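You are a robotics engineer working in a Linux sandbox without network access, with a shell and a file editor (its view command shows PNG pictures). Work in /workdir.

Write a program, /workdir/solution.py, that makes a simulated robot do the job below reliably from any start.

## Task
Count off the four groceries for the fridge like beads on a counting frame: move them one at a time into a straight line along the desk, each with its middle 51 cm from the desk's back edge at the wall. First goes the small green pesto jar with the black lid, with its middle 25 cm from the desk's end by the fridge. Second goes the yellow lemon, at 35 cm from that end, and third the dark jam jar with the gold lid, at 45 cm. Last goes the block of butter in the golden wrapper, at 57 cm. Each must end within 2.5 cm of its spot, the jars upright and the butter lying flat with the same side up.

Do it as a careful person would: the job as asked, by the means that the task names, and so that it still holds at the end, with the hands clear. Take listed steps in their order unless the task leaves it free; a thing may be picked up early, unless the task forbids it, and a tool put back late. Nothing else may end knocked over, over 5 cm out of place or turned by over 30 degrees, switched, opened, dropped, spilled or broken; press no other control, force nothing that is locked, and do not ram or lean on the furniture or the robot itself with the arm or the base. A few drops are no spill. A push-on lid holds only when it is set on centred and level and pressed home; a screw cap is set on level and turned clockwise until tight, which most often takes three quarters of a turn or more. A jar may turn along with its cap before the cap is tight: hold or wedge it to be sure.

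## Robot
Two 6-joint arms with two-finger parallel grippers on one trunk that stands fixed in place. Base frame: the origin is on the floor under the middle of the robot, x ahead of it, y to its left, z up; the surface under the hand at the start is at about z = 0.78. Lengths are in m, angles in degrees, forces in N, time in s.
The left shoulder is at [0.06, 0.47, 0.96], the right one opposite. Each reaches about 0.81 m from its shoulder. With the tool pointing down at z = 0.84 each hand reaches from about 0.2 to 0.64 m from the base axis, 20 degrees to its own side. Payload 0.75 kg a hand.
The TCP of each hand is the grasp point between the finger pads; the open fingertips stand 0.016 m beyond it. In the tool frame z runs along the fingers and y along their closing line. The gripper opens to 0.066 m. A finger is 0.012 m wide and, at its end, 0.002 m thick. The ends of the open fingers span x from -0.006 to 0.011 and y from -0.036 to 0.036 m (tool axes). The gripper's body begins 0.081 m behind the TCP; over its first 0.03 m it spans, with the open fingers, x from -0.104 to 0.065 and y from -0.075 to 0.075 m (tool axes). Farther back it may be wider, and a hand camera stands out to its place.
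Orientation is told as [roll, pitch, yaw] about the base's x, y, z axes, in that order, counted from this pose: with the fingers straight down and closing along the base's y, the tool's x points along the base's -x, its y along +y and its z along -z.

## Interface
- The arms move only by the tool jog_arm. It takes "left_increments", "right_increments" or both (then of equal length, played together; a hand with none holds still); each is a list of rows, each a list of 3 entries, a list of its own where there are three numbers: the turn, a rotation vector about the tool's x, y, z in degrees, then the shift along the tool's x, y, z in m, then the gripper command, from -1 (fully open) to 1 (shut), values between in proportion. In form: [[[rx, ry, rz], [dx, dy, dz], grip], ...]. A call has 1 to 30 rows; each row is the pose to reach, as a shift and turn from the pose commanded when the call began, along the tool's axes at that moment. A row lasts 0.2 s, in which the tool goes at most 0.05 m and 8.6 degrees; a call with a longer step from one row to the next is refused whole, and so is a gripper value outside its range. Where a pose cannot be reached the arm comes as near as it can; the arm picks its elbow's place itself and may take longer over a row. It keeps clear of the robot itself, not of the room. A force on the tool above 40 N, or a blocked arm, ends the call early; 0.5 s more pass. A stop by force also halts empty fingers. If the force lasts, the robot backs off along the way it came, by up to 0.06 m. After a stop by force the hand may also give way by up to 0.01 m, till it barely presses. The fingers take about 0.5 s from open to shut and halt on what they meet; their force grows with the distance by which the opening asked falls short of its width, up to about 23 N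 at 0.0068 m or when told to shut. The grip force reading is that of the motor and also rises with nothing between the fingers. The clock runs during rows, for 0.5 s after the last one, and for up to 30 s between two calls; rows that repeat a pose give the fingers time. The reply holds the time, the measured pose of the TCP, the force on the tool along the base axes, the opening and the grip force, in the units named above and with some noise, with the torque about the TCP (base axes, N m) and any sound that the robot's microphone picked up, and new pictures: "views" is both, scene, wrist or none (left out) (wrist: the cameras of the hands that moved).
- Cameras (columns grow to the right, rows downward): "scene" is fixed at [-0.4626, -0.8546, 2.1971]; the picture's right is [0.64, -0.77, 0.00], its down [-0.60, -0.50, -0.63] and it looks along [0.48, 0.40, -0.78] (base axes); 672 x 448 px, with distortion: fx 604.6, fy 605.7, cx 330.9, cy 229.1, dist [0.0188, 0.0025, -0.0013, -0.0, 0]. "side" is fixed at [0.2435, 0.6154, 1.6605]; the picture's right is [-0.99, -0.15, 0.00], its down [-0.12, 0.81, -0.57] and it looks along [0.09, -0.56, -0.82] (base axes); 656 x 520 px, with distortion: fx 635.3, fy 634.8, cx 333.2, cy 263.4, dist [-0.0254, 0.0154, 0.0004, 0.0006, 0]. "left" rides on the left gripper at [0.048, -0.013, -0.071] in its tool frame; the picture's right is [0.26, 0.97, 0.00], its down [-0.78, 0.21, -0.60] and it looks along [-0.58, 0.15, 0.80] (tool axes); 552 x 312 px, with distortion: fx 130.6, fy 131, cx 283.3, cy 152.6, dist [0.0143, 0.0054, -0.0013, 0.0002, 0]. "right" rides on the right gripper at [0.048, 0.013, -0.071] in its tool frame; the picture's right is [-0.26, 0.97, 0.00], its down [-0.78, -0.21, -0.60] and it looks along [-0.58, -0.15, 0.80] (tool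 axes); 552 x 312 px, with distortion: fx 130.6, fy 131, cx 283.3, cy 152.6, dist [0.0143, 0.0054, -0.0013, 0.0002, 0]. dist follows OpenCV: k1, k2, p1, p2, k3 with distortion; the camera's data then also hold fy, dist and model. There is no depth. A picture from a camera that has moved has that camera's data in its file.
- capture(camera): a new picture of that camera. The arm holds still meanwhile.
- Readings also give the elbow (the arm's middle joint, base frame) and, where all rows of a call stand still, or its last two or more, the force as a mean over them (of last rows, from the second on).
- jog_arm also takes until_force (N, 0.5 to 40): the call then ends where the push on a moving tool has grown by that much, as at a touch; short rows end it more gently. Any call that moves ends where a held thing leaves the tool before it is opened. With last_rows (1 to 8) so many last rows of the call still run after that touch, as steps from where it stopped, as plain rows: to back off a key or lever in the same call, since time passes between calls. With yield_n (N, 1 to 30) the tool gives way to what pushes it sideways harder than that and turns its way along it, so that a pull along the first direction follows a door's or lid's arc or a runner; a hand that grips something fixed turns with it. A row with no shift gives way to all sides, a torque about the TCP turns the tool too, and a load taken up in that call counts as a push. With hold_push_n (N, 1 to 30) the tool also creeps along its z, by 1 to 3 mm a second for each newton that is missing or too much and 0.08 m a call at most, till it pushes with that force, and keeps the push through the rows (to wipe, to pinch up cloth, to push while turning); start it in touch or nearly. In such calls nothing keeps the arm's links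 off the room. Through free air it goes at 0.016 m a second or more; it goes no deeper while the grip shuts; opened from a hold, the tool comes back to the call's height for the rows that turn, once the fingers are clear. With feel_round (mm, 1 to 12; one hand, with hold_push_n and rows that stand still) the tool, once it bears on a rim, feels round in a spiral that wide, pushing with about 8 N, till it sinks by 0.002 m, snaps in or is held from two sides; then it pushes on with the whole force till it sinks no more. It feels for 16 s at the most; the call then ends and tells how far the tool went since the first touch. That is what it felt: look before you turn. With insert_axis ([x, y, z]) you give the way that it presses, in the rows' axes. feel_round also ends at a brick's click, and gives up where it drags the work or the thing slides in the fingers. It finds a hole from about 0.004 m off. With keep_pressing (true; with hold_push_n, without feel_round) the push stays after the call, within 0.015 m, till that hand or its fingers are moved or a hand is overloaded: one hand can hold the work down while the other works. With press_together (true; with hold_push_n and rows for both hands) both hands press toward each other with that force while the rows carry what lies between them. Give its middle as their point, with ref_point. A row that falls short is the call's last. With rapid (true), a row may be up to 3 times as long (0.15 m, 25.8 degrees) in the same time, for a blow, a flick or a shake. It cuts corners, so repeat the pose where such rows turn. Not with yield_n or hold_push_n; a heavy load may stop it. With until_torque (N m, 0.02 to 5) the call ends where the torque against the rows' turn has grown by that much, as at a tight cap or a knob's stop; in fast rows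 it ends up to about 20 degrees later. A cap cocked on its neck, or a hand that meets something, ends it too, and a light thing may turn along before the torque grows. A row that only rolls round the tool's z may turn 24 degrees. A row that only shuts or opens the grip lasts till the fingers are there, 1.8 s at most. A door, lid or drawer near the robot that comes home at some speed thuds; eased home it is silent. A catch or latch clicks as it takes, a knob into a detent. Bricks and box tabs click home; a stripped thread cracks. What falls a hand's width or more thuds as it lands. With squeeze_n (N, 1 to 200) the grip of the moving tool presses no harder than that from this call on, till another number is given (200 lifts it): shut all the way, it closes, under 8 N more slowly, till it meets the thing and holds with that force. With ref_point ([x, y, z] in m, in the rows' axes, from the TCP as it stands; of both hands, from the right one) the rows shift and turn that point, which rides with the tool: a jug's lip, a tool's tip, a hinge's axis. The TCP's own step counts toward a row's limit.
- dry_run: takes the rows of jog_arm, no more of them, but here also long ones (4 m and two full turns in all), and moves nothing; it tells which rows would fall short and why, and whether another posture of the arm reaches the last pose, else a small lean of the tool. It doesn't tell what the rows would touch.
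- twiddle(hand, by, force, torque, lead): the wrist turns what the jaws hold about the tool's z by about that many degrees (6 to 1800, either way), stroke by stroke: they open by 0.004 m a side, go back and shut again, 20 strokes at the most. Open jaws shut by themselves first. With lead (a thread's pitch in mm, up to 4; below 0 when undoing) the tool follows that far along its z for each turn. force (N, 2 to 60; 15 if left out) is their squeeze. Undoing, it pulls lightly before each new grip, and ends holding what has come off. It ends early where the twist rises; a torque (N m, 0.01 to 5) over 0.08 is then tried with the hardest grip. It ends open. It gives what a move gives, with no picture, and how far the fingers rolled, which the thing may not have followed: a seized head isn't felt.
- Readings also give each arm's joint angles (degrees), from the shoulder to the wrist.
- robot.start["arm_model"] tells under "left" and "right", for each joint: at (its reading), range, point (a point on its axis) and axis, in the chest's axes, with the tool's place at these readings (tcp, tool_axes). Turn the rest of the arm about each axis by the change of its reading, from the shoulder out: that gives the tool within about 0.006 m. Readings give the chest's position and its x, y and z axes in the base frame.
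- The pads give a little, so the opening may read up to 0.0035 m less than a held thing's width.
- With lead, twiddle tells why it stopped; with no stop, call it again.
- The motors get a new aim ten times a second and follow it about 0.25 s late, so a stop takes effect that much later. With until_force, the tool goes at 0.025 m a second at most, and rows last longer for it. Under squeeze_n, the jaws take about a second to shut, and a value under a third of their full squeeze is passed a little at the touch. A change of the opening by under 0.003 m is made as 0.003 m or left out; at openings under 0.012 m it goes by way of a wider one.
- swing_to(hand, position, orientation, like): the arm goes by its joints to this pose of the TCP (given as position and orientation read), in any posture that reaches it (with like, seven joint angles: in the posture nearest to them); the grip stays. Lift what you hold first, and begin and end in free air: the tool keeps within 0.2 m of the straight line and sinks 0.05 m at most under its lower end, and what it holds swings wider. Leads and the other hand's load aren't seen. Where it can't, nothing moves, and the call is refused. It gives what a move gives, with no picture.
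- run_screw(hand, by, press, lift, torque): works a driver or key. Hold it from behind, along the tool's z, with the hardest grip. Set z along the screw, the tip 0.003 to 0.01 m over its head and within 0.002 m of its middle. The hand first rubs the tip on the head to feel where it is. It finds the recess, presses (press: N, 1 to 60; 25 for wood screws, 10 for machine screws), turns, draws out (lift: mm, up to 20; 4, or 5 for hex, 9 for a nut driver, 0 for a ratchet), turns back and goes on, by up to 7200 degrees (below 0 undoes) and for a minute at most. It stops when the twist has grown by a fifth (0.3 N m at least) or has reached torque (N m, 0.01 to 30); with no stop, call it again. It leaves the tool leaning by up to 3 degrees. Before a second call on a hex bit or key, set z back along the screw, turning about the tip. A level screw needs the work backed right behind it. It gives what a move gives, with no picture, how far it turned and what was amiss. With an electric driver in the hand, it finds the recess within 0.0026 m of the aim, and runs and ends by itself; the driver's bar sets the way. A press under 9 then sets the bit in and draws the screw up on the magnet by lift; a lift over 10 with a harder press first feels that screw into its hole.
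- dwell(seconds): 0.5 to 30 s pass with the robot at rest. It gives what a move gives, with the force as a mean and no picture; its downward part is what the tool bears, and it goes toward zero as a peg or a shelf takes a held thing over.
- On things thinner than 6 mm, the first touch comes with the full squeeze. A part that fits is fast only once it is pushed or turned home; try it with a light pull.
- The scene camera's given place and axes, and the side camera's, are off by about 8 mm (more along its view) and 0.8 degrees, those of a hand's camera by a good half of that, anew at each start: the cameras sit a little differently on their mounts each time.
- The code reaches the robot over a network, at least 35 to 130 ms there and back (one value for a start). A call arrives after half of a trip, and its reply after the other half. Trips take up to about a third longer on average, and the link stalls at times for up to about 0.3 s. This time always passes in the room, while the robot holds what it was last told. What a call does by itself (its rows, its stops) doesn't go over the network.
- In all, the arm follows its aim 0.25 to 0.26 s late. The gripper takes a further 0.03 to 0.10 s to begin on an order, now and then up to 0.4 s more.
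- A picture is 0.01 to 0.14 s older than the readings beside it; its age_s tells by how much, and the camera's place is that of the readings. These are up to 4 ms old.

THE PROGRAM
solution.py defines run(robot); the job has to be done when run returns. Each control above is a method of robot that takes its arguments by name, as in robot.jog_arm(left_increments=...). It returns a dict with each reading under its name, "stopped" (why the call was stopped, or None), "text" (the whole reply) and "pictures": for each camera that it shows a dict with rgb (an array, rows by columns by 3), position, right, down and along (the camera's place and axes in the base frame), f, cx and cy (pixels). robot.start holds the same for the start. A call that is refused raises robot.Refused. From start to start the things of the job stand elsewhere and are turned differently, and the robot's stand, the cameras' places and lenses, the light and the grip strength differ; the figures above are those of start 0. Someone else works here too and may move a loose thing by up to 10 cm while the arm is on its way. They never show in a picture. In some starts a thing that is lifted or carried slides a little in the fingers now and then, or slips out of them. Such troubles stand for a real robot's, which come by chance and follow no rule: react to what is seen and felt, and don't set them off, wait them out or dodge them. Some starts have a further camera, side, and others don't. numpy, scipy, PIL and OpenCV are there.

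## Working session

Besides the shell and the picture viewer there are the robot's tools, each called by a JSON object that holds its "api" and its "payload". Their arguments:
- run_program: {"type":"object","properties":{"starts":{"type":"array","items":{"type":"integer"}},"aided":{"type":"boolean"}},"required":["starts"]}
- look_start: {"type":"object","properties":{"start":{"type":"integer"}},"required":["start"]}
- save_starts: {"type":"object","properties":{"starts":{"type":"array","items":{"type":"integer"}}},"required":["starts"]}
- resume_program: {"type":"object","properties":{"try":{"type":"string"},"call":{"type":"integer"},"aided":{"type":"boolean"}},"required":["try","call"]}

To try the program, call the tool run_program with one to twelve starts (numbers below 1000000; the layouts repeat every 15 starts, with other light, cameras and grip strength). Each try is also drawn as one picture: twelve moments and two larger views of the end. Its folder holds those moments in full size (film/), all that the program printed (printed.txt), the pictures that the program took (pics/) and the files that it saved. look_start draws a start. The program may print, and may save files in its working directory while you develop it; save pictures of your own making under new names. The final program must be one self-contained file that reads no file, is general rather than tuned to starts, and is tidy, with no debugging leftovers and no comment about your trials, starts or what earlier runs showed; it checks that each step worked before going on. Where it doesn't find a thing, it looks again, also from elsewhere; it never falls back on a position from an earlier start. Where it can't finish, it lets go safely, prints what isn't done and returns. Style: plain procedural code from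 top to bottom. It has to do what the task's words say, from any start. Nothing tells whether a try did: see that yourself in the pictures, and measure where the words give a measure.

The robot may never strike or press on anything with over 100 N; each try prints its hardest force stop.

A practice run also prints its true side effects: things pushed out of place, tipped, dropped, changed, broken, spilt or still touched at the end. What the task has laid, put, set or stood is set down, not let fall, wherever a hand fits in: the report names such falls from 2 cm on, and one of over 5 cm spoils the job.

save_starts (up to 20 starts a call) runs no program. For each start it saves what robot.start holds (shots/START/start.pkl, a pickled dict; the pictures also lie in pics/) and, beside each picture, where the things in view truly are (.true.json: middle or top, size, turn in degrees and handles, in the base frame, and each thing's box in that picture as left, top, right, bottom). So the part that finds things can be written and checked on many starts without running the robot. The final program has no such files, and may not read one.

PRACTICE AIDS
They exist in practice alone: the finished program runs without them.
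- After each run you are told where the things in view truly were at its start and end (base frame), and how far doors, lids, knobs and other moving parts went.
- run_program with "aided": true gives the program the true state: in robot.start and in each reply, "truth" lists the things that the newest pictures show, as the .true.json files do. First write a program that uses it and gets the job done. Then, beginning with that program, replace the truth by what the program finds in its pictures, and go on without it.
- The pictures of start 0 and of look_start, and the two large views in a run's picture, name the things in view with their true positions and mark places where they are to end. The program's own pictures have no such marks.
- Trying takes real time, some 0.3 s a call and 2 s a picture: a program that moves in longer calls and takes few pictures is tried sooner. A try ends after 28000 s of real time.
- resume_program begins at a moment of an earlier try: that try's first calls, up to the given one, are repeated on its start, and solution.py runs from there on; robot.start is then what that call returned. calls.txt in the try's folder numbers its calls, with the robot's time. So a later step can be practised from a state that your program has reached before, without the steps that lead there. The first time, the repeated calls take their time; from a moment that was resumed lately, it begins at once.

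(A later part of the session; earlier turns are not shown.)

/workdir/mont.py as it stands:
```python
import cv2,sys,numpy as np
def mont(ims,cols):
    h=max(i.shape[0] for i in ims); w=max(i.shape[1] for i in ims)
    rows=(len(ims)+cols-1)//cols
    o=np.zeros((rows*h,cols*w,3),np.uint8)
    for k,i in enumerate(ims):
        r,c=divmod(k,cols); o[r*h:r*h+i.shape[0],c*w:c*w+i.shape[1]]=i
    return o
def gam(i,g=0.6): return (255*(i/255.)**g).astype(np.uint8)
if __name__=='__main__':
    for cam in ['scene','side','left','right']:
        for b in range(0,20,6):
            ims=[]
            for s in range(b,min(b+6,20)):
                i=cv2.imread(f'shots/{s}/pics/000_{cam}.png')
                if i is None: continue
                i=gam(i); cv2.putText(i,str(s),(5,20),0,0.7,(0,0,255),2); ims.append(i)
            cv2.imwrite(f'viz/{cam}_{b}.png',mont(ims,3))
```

```bash
cd /workdir; ls -la . dev runs; cat dev/p1_model.py
```

```text
.:
total 40
drwxr-xr-x  8 agent agent 4096 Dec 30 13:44 .
drwxr-xr-x 22 root  root  4096 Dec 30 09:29 ..
drwxr-xr-x  2 agent agent 4096 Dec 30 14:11 dev
-rw-r--r--  1 agent agent  779 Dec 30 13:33 mont.py
drwxr-xr-x  2 agent agent 4096 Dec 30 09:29 pics
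drwxr-xr-x 11 agent agent 4096 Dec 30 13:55 runs
drwxr-xr-x 42 agent agent 4096 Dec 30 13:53 shots
-rw-r--r--  1 agent agent 3020 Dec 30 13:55 solution.py
drwxr-xr-x  3 agent agent 4096 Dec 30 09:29 start0
drwxr-xr-x  2 agent agent 4096 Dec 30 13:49 viz

dev:
total 108
drwxr-xr-x 2 agent agent  4096 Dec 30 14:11 .
drwxr-xr-x 8 agent agent  4096 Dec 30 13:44 ..
-rw-r--r-- 1 agent agent  1476 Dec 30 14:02 ev1.py
-rw-r--r-- 1 agent agent   797 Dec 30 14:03 ev2.py
-rw-r--r-- 1 agent agent  2497 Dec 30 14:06 ev3.py
-rw-r--r-- 1 agent agent  1396 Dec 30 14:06 ev4.py
-rw-r--r-- 1 agent agent   877 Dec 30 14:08 ev5.py
-rw-r--r-- 1 agent agent  1358 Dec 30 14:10 ev6.py
-rw-r--r-- 1 agent agent  1341 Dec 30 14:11 ev7.py
-rw-r--r-- 1 agent agent  2562 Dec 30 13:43 exp1.py
-rw-r--r-- 1 agent agent  2536 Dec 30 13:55 exp2.py
-rw-r--r-- 1 agent agent  2053 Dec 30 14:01 fing.py
-rw-r--r-- 1 agent agent   463 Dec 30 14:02 lib.py
-rw-r--r-- 1 agent agent   484 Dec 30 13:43 log.py
-rw-r--r-- 1 agent agent  5945 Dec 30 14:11 p1_model.py
-rw-r--r-- 1 agent agent 14521 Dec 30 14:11 p2_vision.py
-rw-r--r-- 1 agent agent  2832 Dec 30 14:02 p3_survey.py
-rw-r--r-- 1 agent agent  1569 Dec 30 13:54 util.py
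-rw-r--r-- 1 agent agent  1179 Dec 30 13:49 v1.py
-rw-r--r-- 1 agent agent   825 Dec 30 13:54 v2.py
-rw-r--r-- 1 agent agent  1543 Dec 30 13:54 v3.py
-rw-r--r-- 1 agent agent  1579 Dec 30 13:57 v4.py
-rw-r--r-- 1 agent agent   811 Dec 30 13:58 v5.py

runs:
total 44
drwxr-xr-x 11 agent agent 4096 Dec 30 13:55 .
drwxr-xr-x  8 agent agent 4096 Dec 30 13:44 ..
drwxr-xr-x  4 agent agent 4096 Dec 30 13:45 002_start0
drwxr-xr-x  4 agent agent 4096 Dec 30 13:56 004_start1
drwxr-xr-x  4 agent agent 4096 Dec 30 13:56 004_start11
drwxr-xr-x  4 agent agent 4096 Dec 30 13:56 004_start13
drwxr-xr-x  4 agent agent 4096 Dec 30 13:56 004_start2
drwxr-xr-x  4 agent agent 4096 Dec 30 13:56 004_start3
drwxr-xr-x  4 agent agent 4096 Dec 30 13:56 004_start4
drwxr-xr-x  4 agent agent 4096 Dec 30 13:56 004_start7
drwxr-xr-x  4 agent agent 4096 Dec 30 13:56 004_start8
"""Line up the pesto jar, the lemon, the jam jar and the butter along the desk.

The program keeps one estimate, STATE, of the desk's corner, the groceries and the errors of
the cameras and hands, and fits it to outlines in the pictures. Each grocery is then taken under
the hand camera, carried round the others, set down and measured before the next one is begun.
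"""
import cv2
import numpy as np
from scipy.spatial.transform import Rotation

DESK_Z = 0.78
FROM_BACK = 0.51
FROM_END = {"pesto jar": 0.25, "lemon": 0.35, "jam jar": 0.45, "butter": 0.57}
HANDS = ("left", "right")
SHOULDER = {"left": np.array([0.06, 0.47, 0.96]), "right": np.array([0.06, -0.47, 0.96])}
TOOL_DOWN = np.diag([-1.0, 1.0, -1.0])
UP = np.array([0.0, 0.0, 1.0])
STAND_FRONT, STAND_TOP = 0.18, 0.835


def ring(radius, z, count=36):
    angle = np.linspace(0, 2 * np.pi, count, endpoint=False)
    return np.c_[radius * np.cos(angle), radius * np.sin(angle), np.full(count, z)]


# The part of each grocery that is outlined in pictures, with z counted from the desk top.
SHAPE = {
    "pesto jar": np.r_[ring(0.025, 0.0765), ring(0.025, 0.087), ring(0.0235, 0.089)],
    "lemon": np.concatenate([ring(np.cos(a), np.sin(a), 24) for a in np.linspace(-1.4, 1.4, 11)])
    * [0.040, 0.0292, 0.0288] + [0, 0, 0.0285],
    "jam jar": np.r_[ring(0.0305, 0.093), ring(0.0305, 0.104), ring(0.0285, 0.106)],
    "butter": np.array([[x, y, z] for x in (-0.0495, 0.0495) for y in (-0.0305, 0.0305) for z in (0.001, 0.0395)]),
}
ROUND = ("pesto jar", "jam jar")

# Outline of an open finger as its hand's camera sees it, in tool axes: inner edge, tip, outer edge.
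FINGER = np.array([[-0.0145, 0.036, -0.025], [-0.0005, 0.0324, 0.016], [0.0094, 0.0326, 0.016],
                   [0.0155, 0.0467, -0.015]])

STATE = {}  # name -> current values
PRIOR = {}  # name -> (expected values, their spread)


# ---------------------------------------------------------------- geometry and estimation

def turn(vector):
    return cv2.Rodrigues(np.asarray(vector, float))[0]


def declare(name, values, spread):
    STATE[name] = np.array(values, float)
    PRIOR[name] = (np.array(values, float), np.array(spread, float))


def read_pose(reading, hand):
    rotation = Rotation.from_euler("xyz", reading[hand + "_orientation"], degrees=True)
    return np.array(reading[hand + "_position"]), rotation.as_matrix() @ TOOL_DOWN


def true_hand(view):
    """The pose of the hand that took this picture, corrected by its estimated error."""
    error = STATE[view["error"]]
    return view["tcp"] + error[:3], turn(error[3:]) @ view["tool"]


def camera_pose(view):
    """The camera's corrected place and axes (rows: right, down, along)."""
    error = STATE[view["camera"]]
    place, axes = view["place"] + error[:3] @ view["axes"], turn(error[3:]) @ view["axes"]
    if view["camera"] not in HANDS:
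        return place, axes
    tcp, tool = true_hand(view)
    return tcp + tool @ place, axes @ tool.T


def project(view, points):
    """Pixels of base-frame points; those behind the camera land far outside the picture."""
    place, axes = camera_pose(view)
    local = (points - place) @ axes.T
    depth = np.maximum(local[..., 2], 1e-3)
    x, y = np.clip(local[..., 0] / depth, -6, 6), np.clip(local[..., 1] / depth, -6, 6)
    k1, k2, p1, p2, k3 = view["dist"]
    r = x * x + y * y
    scale = 1 + r * (k1 + r * (k2 + r * k3))
    return np.stack([x * scale + 2 * p1 * x * y + p2 * (r + 2 * x * x),
                     y * scale + 2 * p2 * x * y + p1 * (r + 2 * y * y)], -1) * view["f"] + view["centre"]


def on_desk(pose, points):
    """Base-frame places of points of a thing whose pose on the desk is (x, y, yaw)."""
    return points @ turn(UP * pose[2]).T + [pose[0], pose[1], DESK_Z + STATE["height"][0]]


def placed(view, name, points):
    if name != "fingers":
        return on_desk(STATE[name], points)
    tcp, tool = true_hand(view)
    return points @ tool.T + tcp


def misfit(match):
    """How far, in pixels, the model's outline lies from the edges found for it."""
    pixels = project(match["view"], placed(match["view"], match["name"], match["points"]))
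    return ((pixels - match["edges"]) * match["normals"]).sum(1)


def solve(matches, free, rounds=6):
    """Adjust the named parts of STATE to the matches and their priors, discounting outliers."""
    ends = np.cumsum([len(STATE[name]) for name in free])
    slots = {name: np.arange(end - len(STATE[name]), end) for name, end in zip(free, ends)}
    for _ in range(rounds):
        stiffness = np.concatenate([PRIOR[name][1] ** -2.0 for name in free])
        normal = np.diag(stiffness)
        pull = stiffness * np.concatenate([PRIOR[name][0] - STATE[name] for name in free])
        for match in matches:
            view = match["view"]
            names = [n for n in (view["camera"], view.get("error"), match["name"], "height") if n in slots]
            if not names:
                continue
            error, slopes = misfit(match), []
            for name in names:
                for i in range(len(STATE[name])):
                    STATE[name][i] += 1e-5
                    slopes.append((misfit(match) - error) / 1e-5)
                    STATE[name][i] -= 1e-5
            slopes, index = np.array(slopes), np.concatenate([slots[name] for name in names])
            if match["name"] in SHAPE:  # blur may swell or shrink a whole outline a little
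                slopes, error = slopes - 0.6 * slopes.mean(1, keepdims=True), error - 0.6 * np.median(error)
            width = max(0.35 * match["reach"], 1.5 * np.median(abs(error)))
            weight = min(1, 12 / len(error)) / width ** 2 / (1 + (error / width) ** 2) * 2
            normal[np.ix_(index, index)] += (slopes * weight) @ slopes.T
            pull[index] -= (slopes * weight) @ error
        step = np.linalg.solve(normal, pull)
        for name in free:
            STATE[name] = STATE[name] + step[slots[name]]
```

```bash
cd /workdir; cat dev/p2_vision.py; cat dev/p3_survey.py
```

```text
# ---------------------------------------------------------------- pictures

def sample(image, pixels, outside=0.0):
    flat = np.clip(pixels, -100, 5000).reshape(-1, 2).astype(np.float32)
    count = len(flat)
    grid = np.resize(flat, (count // 1024 + 1, 1024, 2))
    values = cv2.remap(image, grid, None, cv2.INTER_LINEAR, borderValue=(outside,) * 4)
    return values.reshape(-1, *image.shape[2:])[:count].reshape(pixels.shape[:-1] + image.shape[2:])


def ramp(values, low, high):
    return np.clip((values - low) / (high - low), 0, 1)


def robot_mask(view, reading):
    """1 where the picture is free of the robot's arms, fingers and stand, else 0."""
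    free = np.ones(view["size"], np.uint8)
    place, axes = camera_pose(view)
    parts = []
    for hand in HANDS:
        tcp, tool = read_pose(reading, hand)
        if hand == view["camera"]:
            for side in (-1, 1):
                outline = project(view, placed(view, "fingers", FINGER * [1, side, 1]))
                far = [tip + 40 * (base - tip) for base, tip in (outline[[3, 2]], outline[[0, 1]])]
                corners = np.array([outline[1], outline[2], *far]).round().astype(np.int32)
                cv2.fillPoly(free, [corners], 0)
                cv2.polylines(free, [corners], True, 0, 7)
            continue
        elbow, wrist = np.array(reading[hand + "_elbow"]), tcp - 0.2 * tool[:, 2]
        for a, b in ((SHOULDER[hand] - 0.1 * UP, SHOULDER[hand]), (SHOULDER[hand], elbow), (elbow, wrist)):
            parts.append(np.concatenate([end + ring(0.055, z, 8) for end in (a, b) for z in (-0.04, 0.04)]))
        for half_x, half_y, levels in (((-0.02, 0.02), 0.06, (0.025, -0.09)), ((-0.13, 0.07), 0.035, (-0.06, -0.2)),
                                       ((-0.05, 0.05), 0.085, (-0.06, -0.13))):
            parts.append(np.array([[x, y, z] for x in half_x for y in (-half_y, half_y) for z in levels]) @ tool.T + tcp)
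    for y in np.arange(-0.6, 0.6, 0.1):
        parts.append(np.array([[x, y + dy, z] for x in (0.0, STAND_FRONT + 0.005) for dy in (0, 0.1)
                               for z in (STAND_TOP - 0.03, STAND_TOP)]))
    for part in parts:
        part = part[(part - place) @ axes[2] > 0.03]
        if len(part) > 2:
            cv2.fillConvexPoly(free, cv2.convexHull(project(view, part).round().astype(np.int32)), 0)
    return free.astype(np.float32)


def make_view(reading, camera):
    """A picture with its camera's data and its colours, taken relative to the desk's colour."""
    picture = reading["pictures"][camera]
    view = {"camera": camera, "size": picture["rgb"].shape[:2], "dist": picture.get("dist", np.zeros(5)),
            "f": np.array([picture["f"], picture.get("fy", picture["f"])]),
            "centre": np.array([picture["cx"], picture["cy"]]), "place": np.array(picture["position"]),
            "axes": np.array([picture["right"], picture["down"], picture["along"]])}
    if camera in HANDS:
        view["tcp"], view["tool"] = read_pose(reading, camera)
        view["place"] = (view["place"] - view["tcp"]) @ view["tool"]
        view["axes"] = view["axes"] @ view["tool"]
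        view["error"] = f"hand error {len(STATE)}"
        declare(view["error"], np.zeros(6), [0.006] * 3 + [0.05] * 3)
    if camera not in STATE:
        scale = 0.55 if camera in HANDS else 1.0
        declare(camera, np.zeros(6), scale * np.array([0.005, 0.005, 0.01, 0.009, 0.009, 0.009]))
    view["free"] = robot_mask(view, reading)
    rgb = cv2.GaussianBlur(picture["rgb"].astype(np.float32), (0, 0), 0.8)
    x, y = np.meshgrid(np.arange(0.22, 0.85, 0.01), np.arange(-0.5, 0.3, 0.01))
    pixels = project(view, np.stack([x, y, np.full_like(x, DESK_Z)], -1).reshape(-1, 3))
    pixels = np.unique(pixels.round(), axis=0)
    colours = sample(rgb, pixels)[sample(view["free"], pixels) > 0.99]
    if len(colours) < 50:
        colours = rgb.reshape(-1, 3)
    brightness = colours.sum(1)
    desk = np.maximum(np.median(colours[brightness >= 0.6 * np.percentile(brightness, 80)], 0), 1)
    red, green, blue = cv2.split(rgb / desk)
    view["light"] = (red + green) / 2
    gold = view["light"] - blue
    yellow = ramp(gold / (view["light"] + 0.1), 0.2, 0.4) * ramp(red - green, -0.02, 0.04)
    view["vivid"] = ramp(gold - blue, 0.5, 0.8)
    view["green"] = ramp(green - np.maximum(red, blue), 0.01, 0.05) * ramp(green, 0.75, 0.6)
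    view["dark"] = -np.minimum(green + 2 * np.maximum(green - blue, 0), 1)
    view["black"] = ramp(view["dark"], -0.55, -0.3)
    patches = cv2.findContours((yellow > 0.5).astype(np.uint8), cv2.RETR_EXTERNAL, cv2.CHAIN_APPROX_SIMPLE)[0]
    view["yellow"] = np.maximum(yellow, cv2.drawContours(np.zeros_like(yellow), patches, -1, 1.0, -1))
    # Gold edges are located in nearly linear light, where blur does not shift them.
    red, green, blue = cv2.split(cv2.GaussianBlur((picture["rgb"] / desk) ** 1.6, (0, 0), 0.8))
    view["gold"] = (red + green) / 2 - blue
    return view


def find_edges(view, name, points, normals, channel, reach, least):
    """Match model points to the steepest fall of a channel along their outward normals."""
    steps = np.arange(-reach - 1, reach + 1.1, 0.5)
    pixels = project(view, placed(view, name, points))
    probes = pixels[:, None] + steps[:, None] * normals[:, None]
    along = normals[:, None, ::-1] * [1, -1]
    profile = sum(sample(view[channel], probes + side * along) for side in (-1, 0, 1)) / 3
    fall = profile[:, :-2] - profile[:, 2:]
    peaks = fall[:, 1:-1] * (fall[:, 1:-1] >= np.maximum(fall[:, :-2], fall[:, 2:]))
    best = 1 + (peaks / (1 + 0.5 * (steps[2:-2] / reach) ** 2)).argmax(1)
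    before, peak, after = (fall[np.arange(len(fall)), best + i] for i in (-1, 0, 1))
    shift = steps[best + 1] + 0.25 * np.clip((after - before) / np.maximum(2 * peak - before - after, 1e-6), -1, 1)
    edges = pixels + shift[:, None] * normals
    free = np.ones_like(view["free"]) if name == "fingers" else view["free"]
    seen = np.min([sample(free, edges + side * normals) for side in (-2, 0, 2)], 0) > 0.99
    good = seen & (peak > least) & (peak >= np.maximum(before, after))
    return {"view": view, "name": name, "points": points[good], "normals": normals[good], "edges": edges[good],
            "seen": seen.sum(), "reach": reach}


def along_lines(view, name, starts, ends, shares, inside):
    """Points on model lines and their picture normals, facing away from the inside point(s)."""
    points = starts + shares[:, None] * (ends - starts)
    pixels, ahead, inner = (project(view, placed(view, name, p)) for p in
                            (points, points + 0.01 * (ends - starts), points + 0.05 * (inside - points)))
    normals = (ahead - pixels)[:, ::-1] * [1, -1]
    normals /= np.maximum(np.linalg.norm(normals, axis=1, keepdims=True), 1e-9)
    return points, normals * np.sign(((pixels - inner) * normals).sum(1))[:, None]


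def match_thing(view, name, reach):
    shape = SHAPE[name]
    place, axes = camera_pose(view)
    local = (placed(view, name, shape) - place) @ axes.T
    flat = local[:, :2] / np.maximum(local[:, 2:], 1e-3)
    order = cv2.convexHull((flat * 1e3).astype(np.float32), returnPoints=False)[:, 0]
    order = np.r_[order, order[0]]
    hull, length = shape[order], np.r_[0, np.cumsum(np.linalg.norm(np.diff(flat[order], axis=0), axis=1))]
    spots = np.interp((np.arange(60) + 0.5) / 60 * length[-1], length, np.arange(len(hull)))
    side = spots.astype(int)
    points, normals = along_lines(view, name, hull[side], hull[side + 1], spots - side, shape.mean(0))
    return find_edges(view, name, points, normals, "dark" if name == "pesto jar" else "gold", reach, 0.035)


def match_fingers(view, reach):
    side = np.repeat([0, 1, 2], [14, 6, 14])
    shares = np.concatenate([np.linspace(0.05, 0.95, 14), np.linspace(0.25, 0.75, 6), np.linspace(0.08, 0.95, 14)])
    both = []
    for finger in (FINGER * [1, -1, 1], FINGER):
        both.append(along_lines(view, "fingers", finger[side], finger[side + 1], shares, finger.mean(0)))
    points, normals = (np.concatenate(part) for part in zip(*both))
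    return find_edges(view, "fingers", points, -normals, "light", reach, 0.06)


def share_fitting(match, tolerance=1.0):
    """The share of the visible outline that lies on edges."""
    return (abs(misfit(match)) < tolerance).sum() / max(match["seen"], 1)


def calibrate_hand_camera(view):
    """Find how the camera sits on its hand from the outline of the open fingers."""
    for reach in (14, 10, 6, 3, 2):
        match = match_fingers(view, reach)
        if len(match["points"]) < 10:
            return None
        solve([match], [view["camera"]], 3)
    return match if share_fitting(match) > 0.65 else None


def search(view, name, near, radius, step=0.006):
    """The pose within radius of near at which the picture's colours best show the thing, and its score."""
    x, y = np.meshgrid(*[np.arange(-radius, radius + 1e-6, step)] * 2)
    spots = np.c_[x.ravel(), y.ravel()][np.hypot(x, y).ravel() <= radius] + near[:2]
    shape, colour = SHAPE[name], view["black" if name == "pesto jar" else "yellow"]
    shape = shape[::1 + len(shape) // 30 // 2 * 2]
    middles = project(view, np.c_[spots, np.full(len(spots), DESK_Z + shape[:, 2].mean())])
    keep = (sample(cv2.blur(colour * view["free"], (9, 9)), middles) > 0.1) & (spots[:, 0] > STAND_FRONT)
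    spots, middles = spots[keep], middles[keep][:, None]
    best = (0.0, None)
    if not len(spots):
        return best
    for yaw in [0.0] if name in ROUND else np.arange(0, np.pi, np.pi / 12):
        pixels = project(view, on_desk([0, 0, yaw], shape) + np.c_[spots, np.zeros(len(spots))][:, None]) - middles
        rim = np.take_along_axis(pixels, (pixels @ ring(1, 0, 12)[:, :2].T).argmax(1)[..., None], 1)
        rim = np.concatenate([rim, (rim + np.roll(rim, 1, 1)) / 2], 1)
        inner = middles + np.concatenate([0.55 * rim, 0.9 * rim], 1)
        outer = middles + np.concatenate([1.15 * rim, 1.35 * rim], 1)
        seen_in, seen_out = sample(view["free"], inner), sample(view["free"], outer)

        def mean(image, pixels, seen):
            return (sample(image, pixels) * seen).sum(1) / np.maximum(seen.sum(1), 1)

        score = mean(colour, inner, seen_in) - mean(colour, outer, seen_out)
        if name == "pesto jar":
            body = middles + np.concatenate([1.1 * rim, 1.4 * rim, 1.8 * rim], 1)
            score *= 0.5 + 0.5 * ramp(mean(view["green"], body, sample(view["free"], body)), 0, 0.05)
        else:
            vivid = mean(view["vivid"], inner, seen_in)
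            score *= 0.4 + 0.6 * (ramp(vivid, 0.15, 0.5) if name == "lemon" else ramp(vivid, 0.6, 0.25))
        score *= ramp(seen_out.mean(1), 0.2, 0.7)
        if score.max() > best[0]:
            best = (float(score.max()), np.r_[spots[score.argmax()], yaw])
    return best


def refine(view, name, guess, spread, matcher, reaches, tolerance):
    """Edges that outline a thing in one picture, from a rough pose; None if it does not fit. STATE is kept."""
    saved, prior = dict(STATE), dict(PRIOR)
    declare(name, guess, spread)
    for reach in reaches:
        match = matcher(reach)
        if len(match["points"]) < 12:
            match = None
            break
        solve([match], [name] + ([view["error"]] if "error" in view else []), 3)
    if match:
        match["pose"], match["quality"] = STATE[name], share_fitting(match, tolerance)
    for table, old in ((STATE, saved), (PRIOR, prior)):
        table.clear()
        table.update(old)
    return match if match and match["quality"] > 0.6 else None


def fit_thing(view, name, guess):
    size = 0.03 * view["f"][0] / np.linalg.norm(on_desk(guess, SHAPE[name]).mean(0) - camera_pose(view)[0])
    match = refine(view, name, guess, [0.02, 0.02, 0.001 if name in ROUND else 0.5],
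                   lambda reach: match_thing(view, name, reach),
                   [max(2.0, round(share * size)) for share in (0.4, 0.3, 0.2, 0.12, 0.05)], max(1.0, size / 30))
    return match if match and match["seen"] >= 24 else None


def fit_desk_edge(view, axis, near, reach):
    """Edges on the desk's back edge (axis 0) or end (axis 1), sought within reach of the corner near.

    The edge is the first straight fall in brightness on the way out from the middle of the desk.
    """
    out, along = np.eye(3)[axis], -np.eye(3)[1 - axis]
    spots = np.linspace(0.03, 0.8 if axis == 0 else 0.62, 70)
    line = np.r_[near[:2], DESK_Z] + spots[:, None] * along
    visible = sample(view["free"], project(view, line)) > 0.5
    pivot = spots[visible].mean() if visible.any() else spots.mean()
    offsets, slopes = np.arange(-reach, reach, 0.002), np.arange(-0.15, 0.151, 0.005)
    wide = np.arange(-reach - 0.13, reach + 0.13, 0.002)
    grid = line + wide[:, None, None] * out
    pixels = project(view, grid)
    normals = (project(view, grid + 0.001 * along) - pixels)[..., ::-1] * [1, -1]
    normals *= np.sign(((project(view, grid + 0.001 * out) - pixels) * normals).sum(-1, keepdims=True))
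    normals /= np.maximum(np.linalg.norm(normals, axis=-1, keepdims=True), 1e-9)
    inner, outer = (sample(view["light"], pixels + side * normals) for side in (-1.3, 1.3))
    seen = (np.min([sample(view["free"], pixels + side * normals) for side in (-3, 3)], 0) > 0.99) & (inner > 0.4)
    fall = (inner - outer) / np.maximum(inner, 0.4) * seen
    fall /= 0.1 + abs(fall)
    rows = np.rint((offsets[:, None] + slopes[:, None, None] * (spots - pivot) - wide[0]) / 0.002).astype(int)
    columns = np.arange(len(spots))
    scores = fall[rows, columns].sum(-1) / np.maximum(seen[rows, columns].sum(-1), 16)
    profile = scores.max(0)
    if profile.max() < 0.2:
        return None
    strong = profile >= max(0.2, 0.6 * profile.max())
    first = strong.argmax()
    column = first + profile[first:first + np.r_[strong[first:], False].argmin()].argmax()
    slope = slopes[scores[:, column].argmax()]
    guess = np.r_[near[:2] + (offsets[column] - slope * pivot) * out[:2], np.arctan(slope) * (1 - 2 * axis)]

    def matcher(reach):
        ends = np.tile(along, (len(spots), 1))
        points, normals = along_lines(view, "desk", 0 * ends, ends, spots, 0.3 * (along - out))
        return find_edges(view, "desk", points, normals, "light", reach, 0.012)

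    match = refine(view, "desk", guess, np.r_[0.001 + 0.05 * out[:2], 0.1], matcher, (3, 2), 1.0)
    if match:
        match["axis"], match["offset"], match["score"] = axis, near[axis] + offsets[column], profile[column]
    return match


# ---------------------------------------------------------------- the desk and what stands on it

def locate(views, name, near, radius):
    """Matches for a thing in the pictures that agree on where it is, within radius of near."""
    hits = [search(view, name, near, radius, 0.006 if radius < 0.2 else 0.008) for view in views]
    hits = [(score, pose) for score, pose in hits if score > 0.4]
    if not hits:
        return []
    votes = [sum(score ** 2 for score, other in hits if np.linalg.norm(other[:2] - pose[:2]) < 0.06) for _, pose in hits]
    chosen = hits[np.argmax(votes)][1]
    centre = np.median([pose for _, pose in hits if np.linalg.norm(pose[:2] - chosen[:2]) < 0.06], 0)
    matches = []
    for view in views:
        score, pose = search(view, name, centre, 0.06, 0.004)
        match = fit_thing(view, name, pose) if score > 0.4 else None
        if match:
            match["score"] = score
            matches.append(match)
    return matches


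def adopt(name, matches):
    """Take a thing's pose from the best of its matches, turning the others' points to agree with it."""
    best = max(matches, key=lambda match: match["score"] * match["seen"])["pose"]
    declare(name, best, [0.1, 0.1, 0.001 if name in ROUND else 1.0])
    for match in matches:
        if np.cos(match["pose"][2] - best[2]) < 0:
            match["points"] = match["points"] * [-1, -1, 1]


def adjust(matches, free):
    """Solve, dropping one by one the matches that cannot be brought to agree with the rest."""
    matches = list(matches)
    solve(matches, free, 10)
    while matches:
        errors = [np.median(abs(misfit(match))) for match in matches]
        if max(errors) < 1.3:
            break
        del matches[np.argmax(errors)]
        solve(matches, free, 4)
    return matches


def measure_desk(views, fingers):
    """Fit the desk's corner, the groceries and the cameras to the pictures; returns the matches used."""
    declare("desk", [0.9, 0.4, 0.0], [0.3, 0.3, 0.02])
    for axis in (0, 1):
        found = [fit_desk_edge(view, axis, STATE["desk"], 0.2) for view in views]
        if not any(found):
            return []
        STATE["desk"][axis] = np.median([match["offset"] for match in found if match])
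    near, radius = {name: np.array([0.42, -0.15]) for name in SHAPE}, 0.55
    for reach in (0.08, 0.04):
        matches = [fit_desk_edge(view, axis, STATE["desk"], reach) for view in views for axis in (0, 1)]
        matches = fingers + [match for match in matches if match]
        for name in SHAPE:
            found = locate(views, name, near[name], radius if name not in STATE else 0.05)
            if found:
                adopt(name, found)
                near[name] = STATE[name]
            matches += found
        matches = adjust(matches, list(STATE))
    return matches
```

```bash
cd /workdir; cat dev/lib.py dev/util.py dev/log.py dev/ev1.py; cat dev/exp2.py
```

```text
import glob as _g
for _f in sorted(_g.glob('/workdir/dev/p[0-9]_*.py')): exec(compile(open(_f).read(),_f,'exec'))
import util as U, pickle, time
np.set_printoptions(precision=2,suppress=True,linewidth=200)
def reset():
    STATE.clear(); PRIOR.clear(); declare('height',[0],[0.003])
def load(path):
    L=pickle.load(open(f'/workdir/runs/{path}/log.pkl','rb')); last={}; out=[]
    for n,k,r in L:
        last={**last,**r}; out.append((n,k,last))
    return out
import pickle,numpy as np,cv2,json,glob,sys
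sys.path.insert(0,'/workdir')
from mont import mont,gam
from scipy.spatial.transform import Rotation as Rot
R0=np.diag([-1.,1,-1])
def pose(r,h): return np.array(r[h+'_position']), Rot.from_euler('xyz',r[h+'_orientation'],degrees=True).as_matrix()@R0
def proj(p,X):
    R=np.array([p['right'],p['down'],p['along']]); q=(np.asarray(X,float)-p['position'])@R.T
    x=q[...,0]/q[...,2]; y=q[...,1]/q[...,2]; k1,k2,p1,p2,_=p['dist']; r=x*x+y*y; s=1+k1*r+k2*r*r
    return np.stack([p['f']*(x*s+2*p1*x*y+p2*(r+2*x*x))+p['cx'],p['fy']*(y*s+p1*(r+2*y*y)+2*p2*x*y)+p['cy']],-1)
def circ(c,r,z,n=40):
    a=np.linspace(0,2*np.pi,n); return np.c_[c[0]+r*np.cos(a),c[1]+r*np.sin(a),np.full(n,z)]
def draw(im,uv,col,S=1,closed=False):
    cv2.polylines(im,[np.round(((np.clip(uv,-3000,3000)+.5)*S-.5)*16).astype(np.int32)],closed,col,1,cv2.LINE_AA,4)
def bgr(p,S=1,g=.6):
    return cv2.resize(gam(p['rgb'][...,::-1].copy(),g),None,fx=S,fy=S,interpolation=cv2.INTER_CUBIC)
def shot(s):
    st=pickle.load(open(f'/workdir/shots/{s}/start.pkl','rb')); T={}
    for c in st['pictures']:
        for t in json.load(open(f'/workdir/shots/{s}/pics/000_{c}.true.json'))['things']: T.setdefault(t['name'],t)
    return st,T
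def back(p,uv,z):
    K=np.array([[p['f'],0,p['cx']],[0,p['fy'],p['cy']],[0,0,1]])
    n=cv2.undistortPoints(np.array(uv,float).reshape(-1,1,2),K,np.array(p['dist'])).reshape(-1,2)
    d=np.c_[n,np.ones(len(n))]@np.array([p['right'],p['down'],p['along']])
    return p['position']+d*((z-p['position'][2])/d[:,2])[:,None]
import pickle as _pk, traceback as _tb
class _Rec:
    def __init__(s, r):
        s.r = r; s.start = r.start; s.Refused = r.Refused; s.log = [('start', {}, r.start)]
    def __getattr__(s, n):
        def f(**k):
            out = getattr(s.r, n)(**k); s.log.append((n, k, out)); return out
        return f
_run = run
def run(robot):
    rec = _Rec(robot)
    try:
        _run(rec)
    except Exception:
        print(_tb.format_exc())
    _pk.dump(rec.log, open('log.pkl', 'wb'))
from lib import *
import sys
TN={'pesto jar':'green pesto jar','lemon':'lemon','jam jar':'blueberry jam jar','butter':'butter pack'}
def show(v,p,ms,S=1):
    im=U.bgr(p,S); im[cv2.resize(v['free'],None,fx=S,fy=S)<.5]//=2
    for m in ms:
        if m['view'] is v:
            for e,r in zip(m['edges'],misfit(m)): cv2.circle(im,tuple(((e+.5)*S).astype(int)),1,(0,255,0) if abs(r)<1 else (0,0,255),-1)
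    return im
def survey(s,side=True,use=range(13),pic=False):
    L=load(f'004_start{s}'); reset(); t0=time.time()
    R=[(L[i][2],c) for i in use for c in L[i][2]['pictures'] if side or c!='side']
    fingers=[]
    for i,h in ((5,'right'),(6,'left')):
        m=calibrate_hand_camera(make_view(L[i][2],h)); fingers.append(m)
    V=[make_view(r,c) for r,c in R]
    ms=measure_desk(V,fingers); _,T=U.shot(s); cx,cy,_=T['desk top fridge end']['top']
    d=STATE['desk']; goal=on_desk(d,np.array([[-.51,-.4,0]]))[0,:2]-[cx-.15,cy+.01]
    print(s,'goal',goal*1e3,'yaw %.2f h %.1f'%(np.degrees(d[2]),STATE['height'][0]*1e3),*[((STATE[n][:2]-T[TN[n]]['centre'][:2])*1e3).round() if n in STATE else None for n in SHAPE],
      [sum(m['name']==n for m in ms) for n in list(SHAPE)+['desk']],'%.0fs'%(time.time()-t0))
    if pic: cv2.imwrite('../viz/a.png',U.mont([show(v,r['pictures'][c],ms) for v,(r,c) in zip(V,R)][:12],3))
    return L,V,ms,T
if __name__=='__main__':
    for side in (True,False):
        for s in (1,2,3,4,7,8,11,13): survey(s,side,pic=(s==1 and not side))
import numpy as np
from scipy.spatial.transform import Rotation as Rot
R0=np.diag([-1.,1,-1])
SH={'left':np.array([.06,.47,.96]),'right':np.array([.06,-.47,.96])}
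def pose(r,h): return np.array(r[h+'_position']), Rot.from_euler('xyz',r[h+'_orientation'],degrees=True).as_matrix()@R0
def ori(yaw,tilt): return Rot.from_euler('ZY',[yaw,-tilt],degrees=True).as_matrix()@R0
def run(robot):
    cmd={h:pose(robot.start,h) for h in SH}; grip={h:-1. for h in SH}; T={}
    def upd(r):
        T.update({t['name']:t for t in r.get('truth',[])})
    upd(robot.start)
    def go(h,p,R=None,g=None,step=.035,hold=1,**k):
        p0,Ra=cmd[h]; R=Ra if R is None else R; p=np.array(p,float)
        if g is not None: grip[h]=g
        d=Ra.T@(p-p0); w=Rot.from_matrix(Ra.T@R).as_rotvec(degrees=True)
        n=int(max(1,np.ceil(np.linalg.norm(d)/step),np.ceil(np.linalg.norm(w)/7)))
        rows=[[list(w*min(i,n)/n),list(d*min(i,n)/n),grip[h]] for i in range(1,n+1+hold)]
        r=robot.jog_arm(**{h+'_increments':rows},**k); cmd[h]=(p,R); upd(r)
        pm,Rm=pose(r,h)
        if r['stopped'] or np.linalg.norm(pm-p)>.025: print(h,'cmd',p.round(3),'err mm',((pm-p)*1e3).round(0),r['stopped'])
        return r
    def fixed():
        for c in ('scene','side'):
            if c in robot.start['pictures']: upd(robot.capture(camera=c))
    PARK={'left':([.30,.42,1.10],ori(-10,0)),'right':([.30,-.60,1.10],ori(-20,0))}
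    go('right',[.48,-.30,1.08],ori(20,10),views='wrist'); go('left',[.48,.18,1.08],ori(-30,10),views='wrist'); fixed()
    go('right',[.68,-.30,1.0],ori(15,45),views='wrist'); go('left',[.68,.28,1.0],ori(-15,45),views='wrist'); fixed()
    for h in SH: go(h,*PARK[h],views='wrist')
    fixed()
    cx,cy,_=T['desk top fridge end']['top']
    for name,top,gy in [('green pesto jar',.869,.16),('lemon',.837,.06),('blueberry jam jar',.886,-.04),('butter pack',.82,-.16)]:
        c=np.array(T[name]['centre']); g=np.array([cx-.15,cy+gy,c[2]])
        h=min(SH,key=lambda h:max(np.linalg.norm(c-SH[h]),np.linalg.norm(g-SH[h])))
        for d in [.12,.05,.024]:
            c=np.array(T[name]['centre']); v=c-SH[h]; yaw=np.degrees(np.arctan2(v[1],v[0]))
            if name=='lemon': yaw=90 if h=='right' else -90
            if name=='butter pack': yaw=0
            for tilt in range(0,60,5):
                R=ori(yaw,tilt)
                if np.linalg.norm(np.r_[c[:2],top+.02]-.2*R[:,2]-SH[h])<.57: break
            go(h,np.r_[c[:2],top]-d*R[:,2],R,views='wrist')
        go(h,np.r_[c[:2],top+.03]-.1*R[:,2]); go(h,*PARK[h])
```

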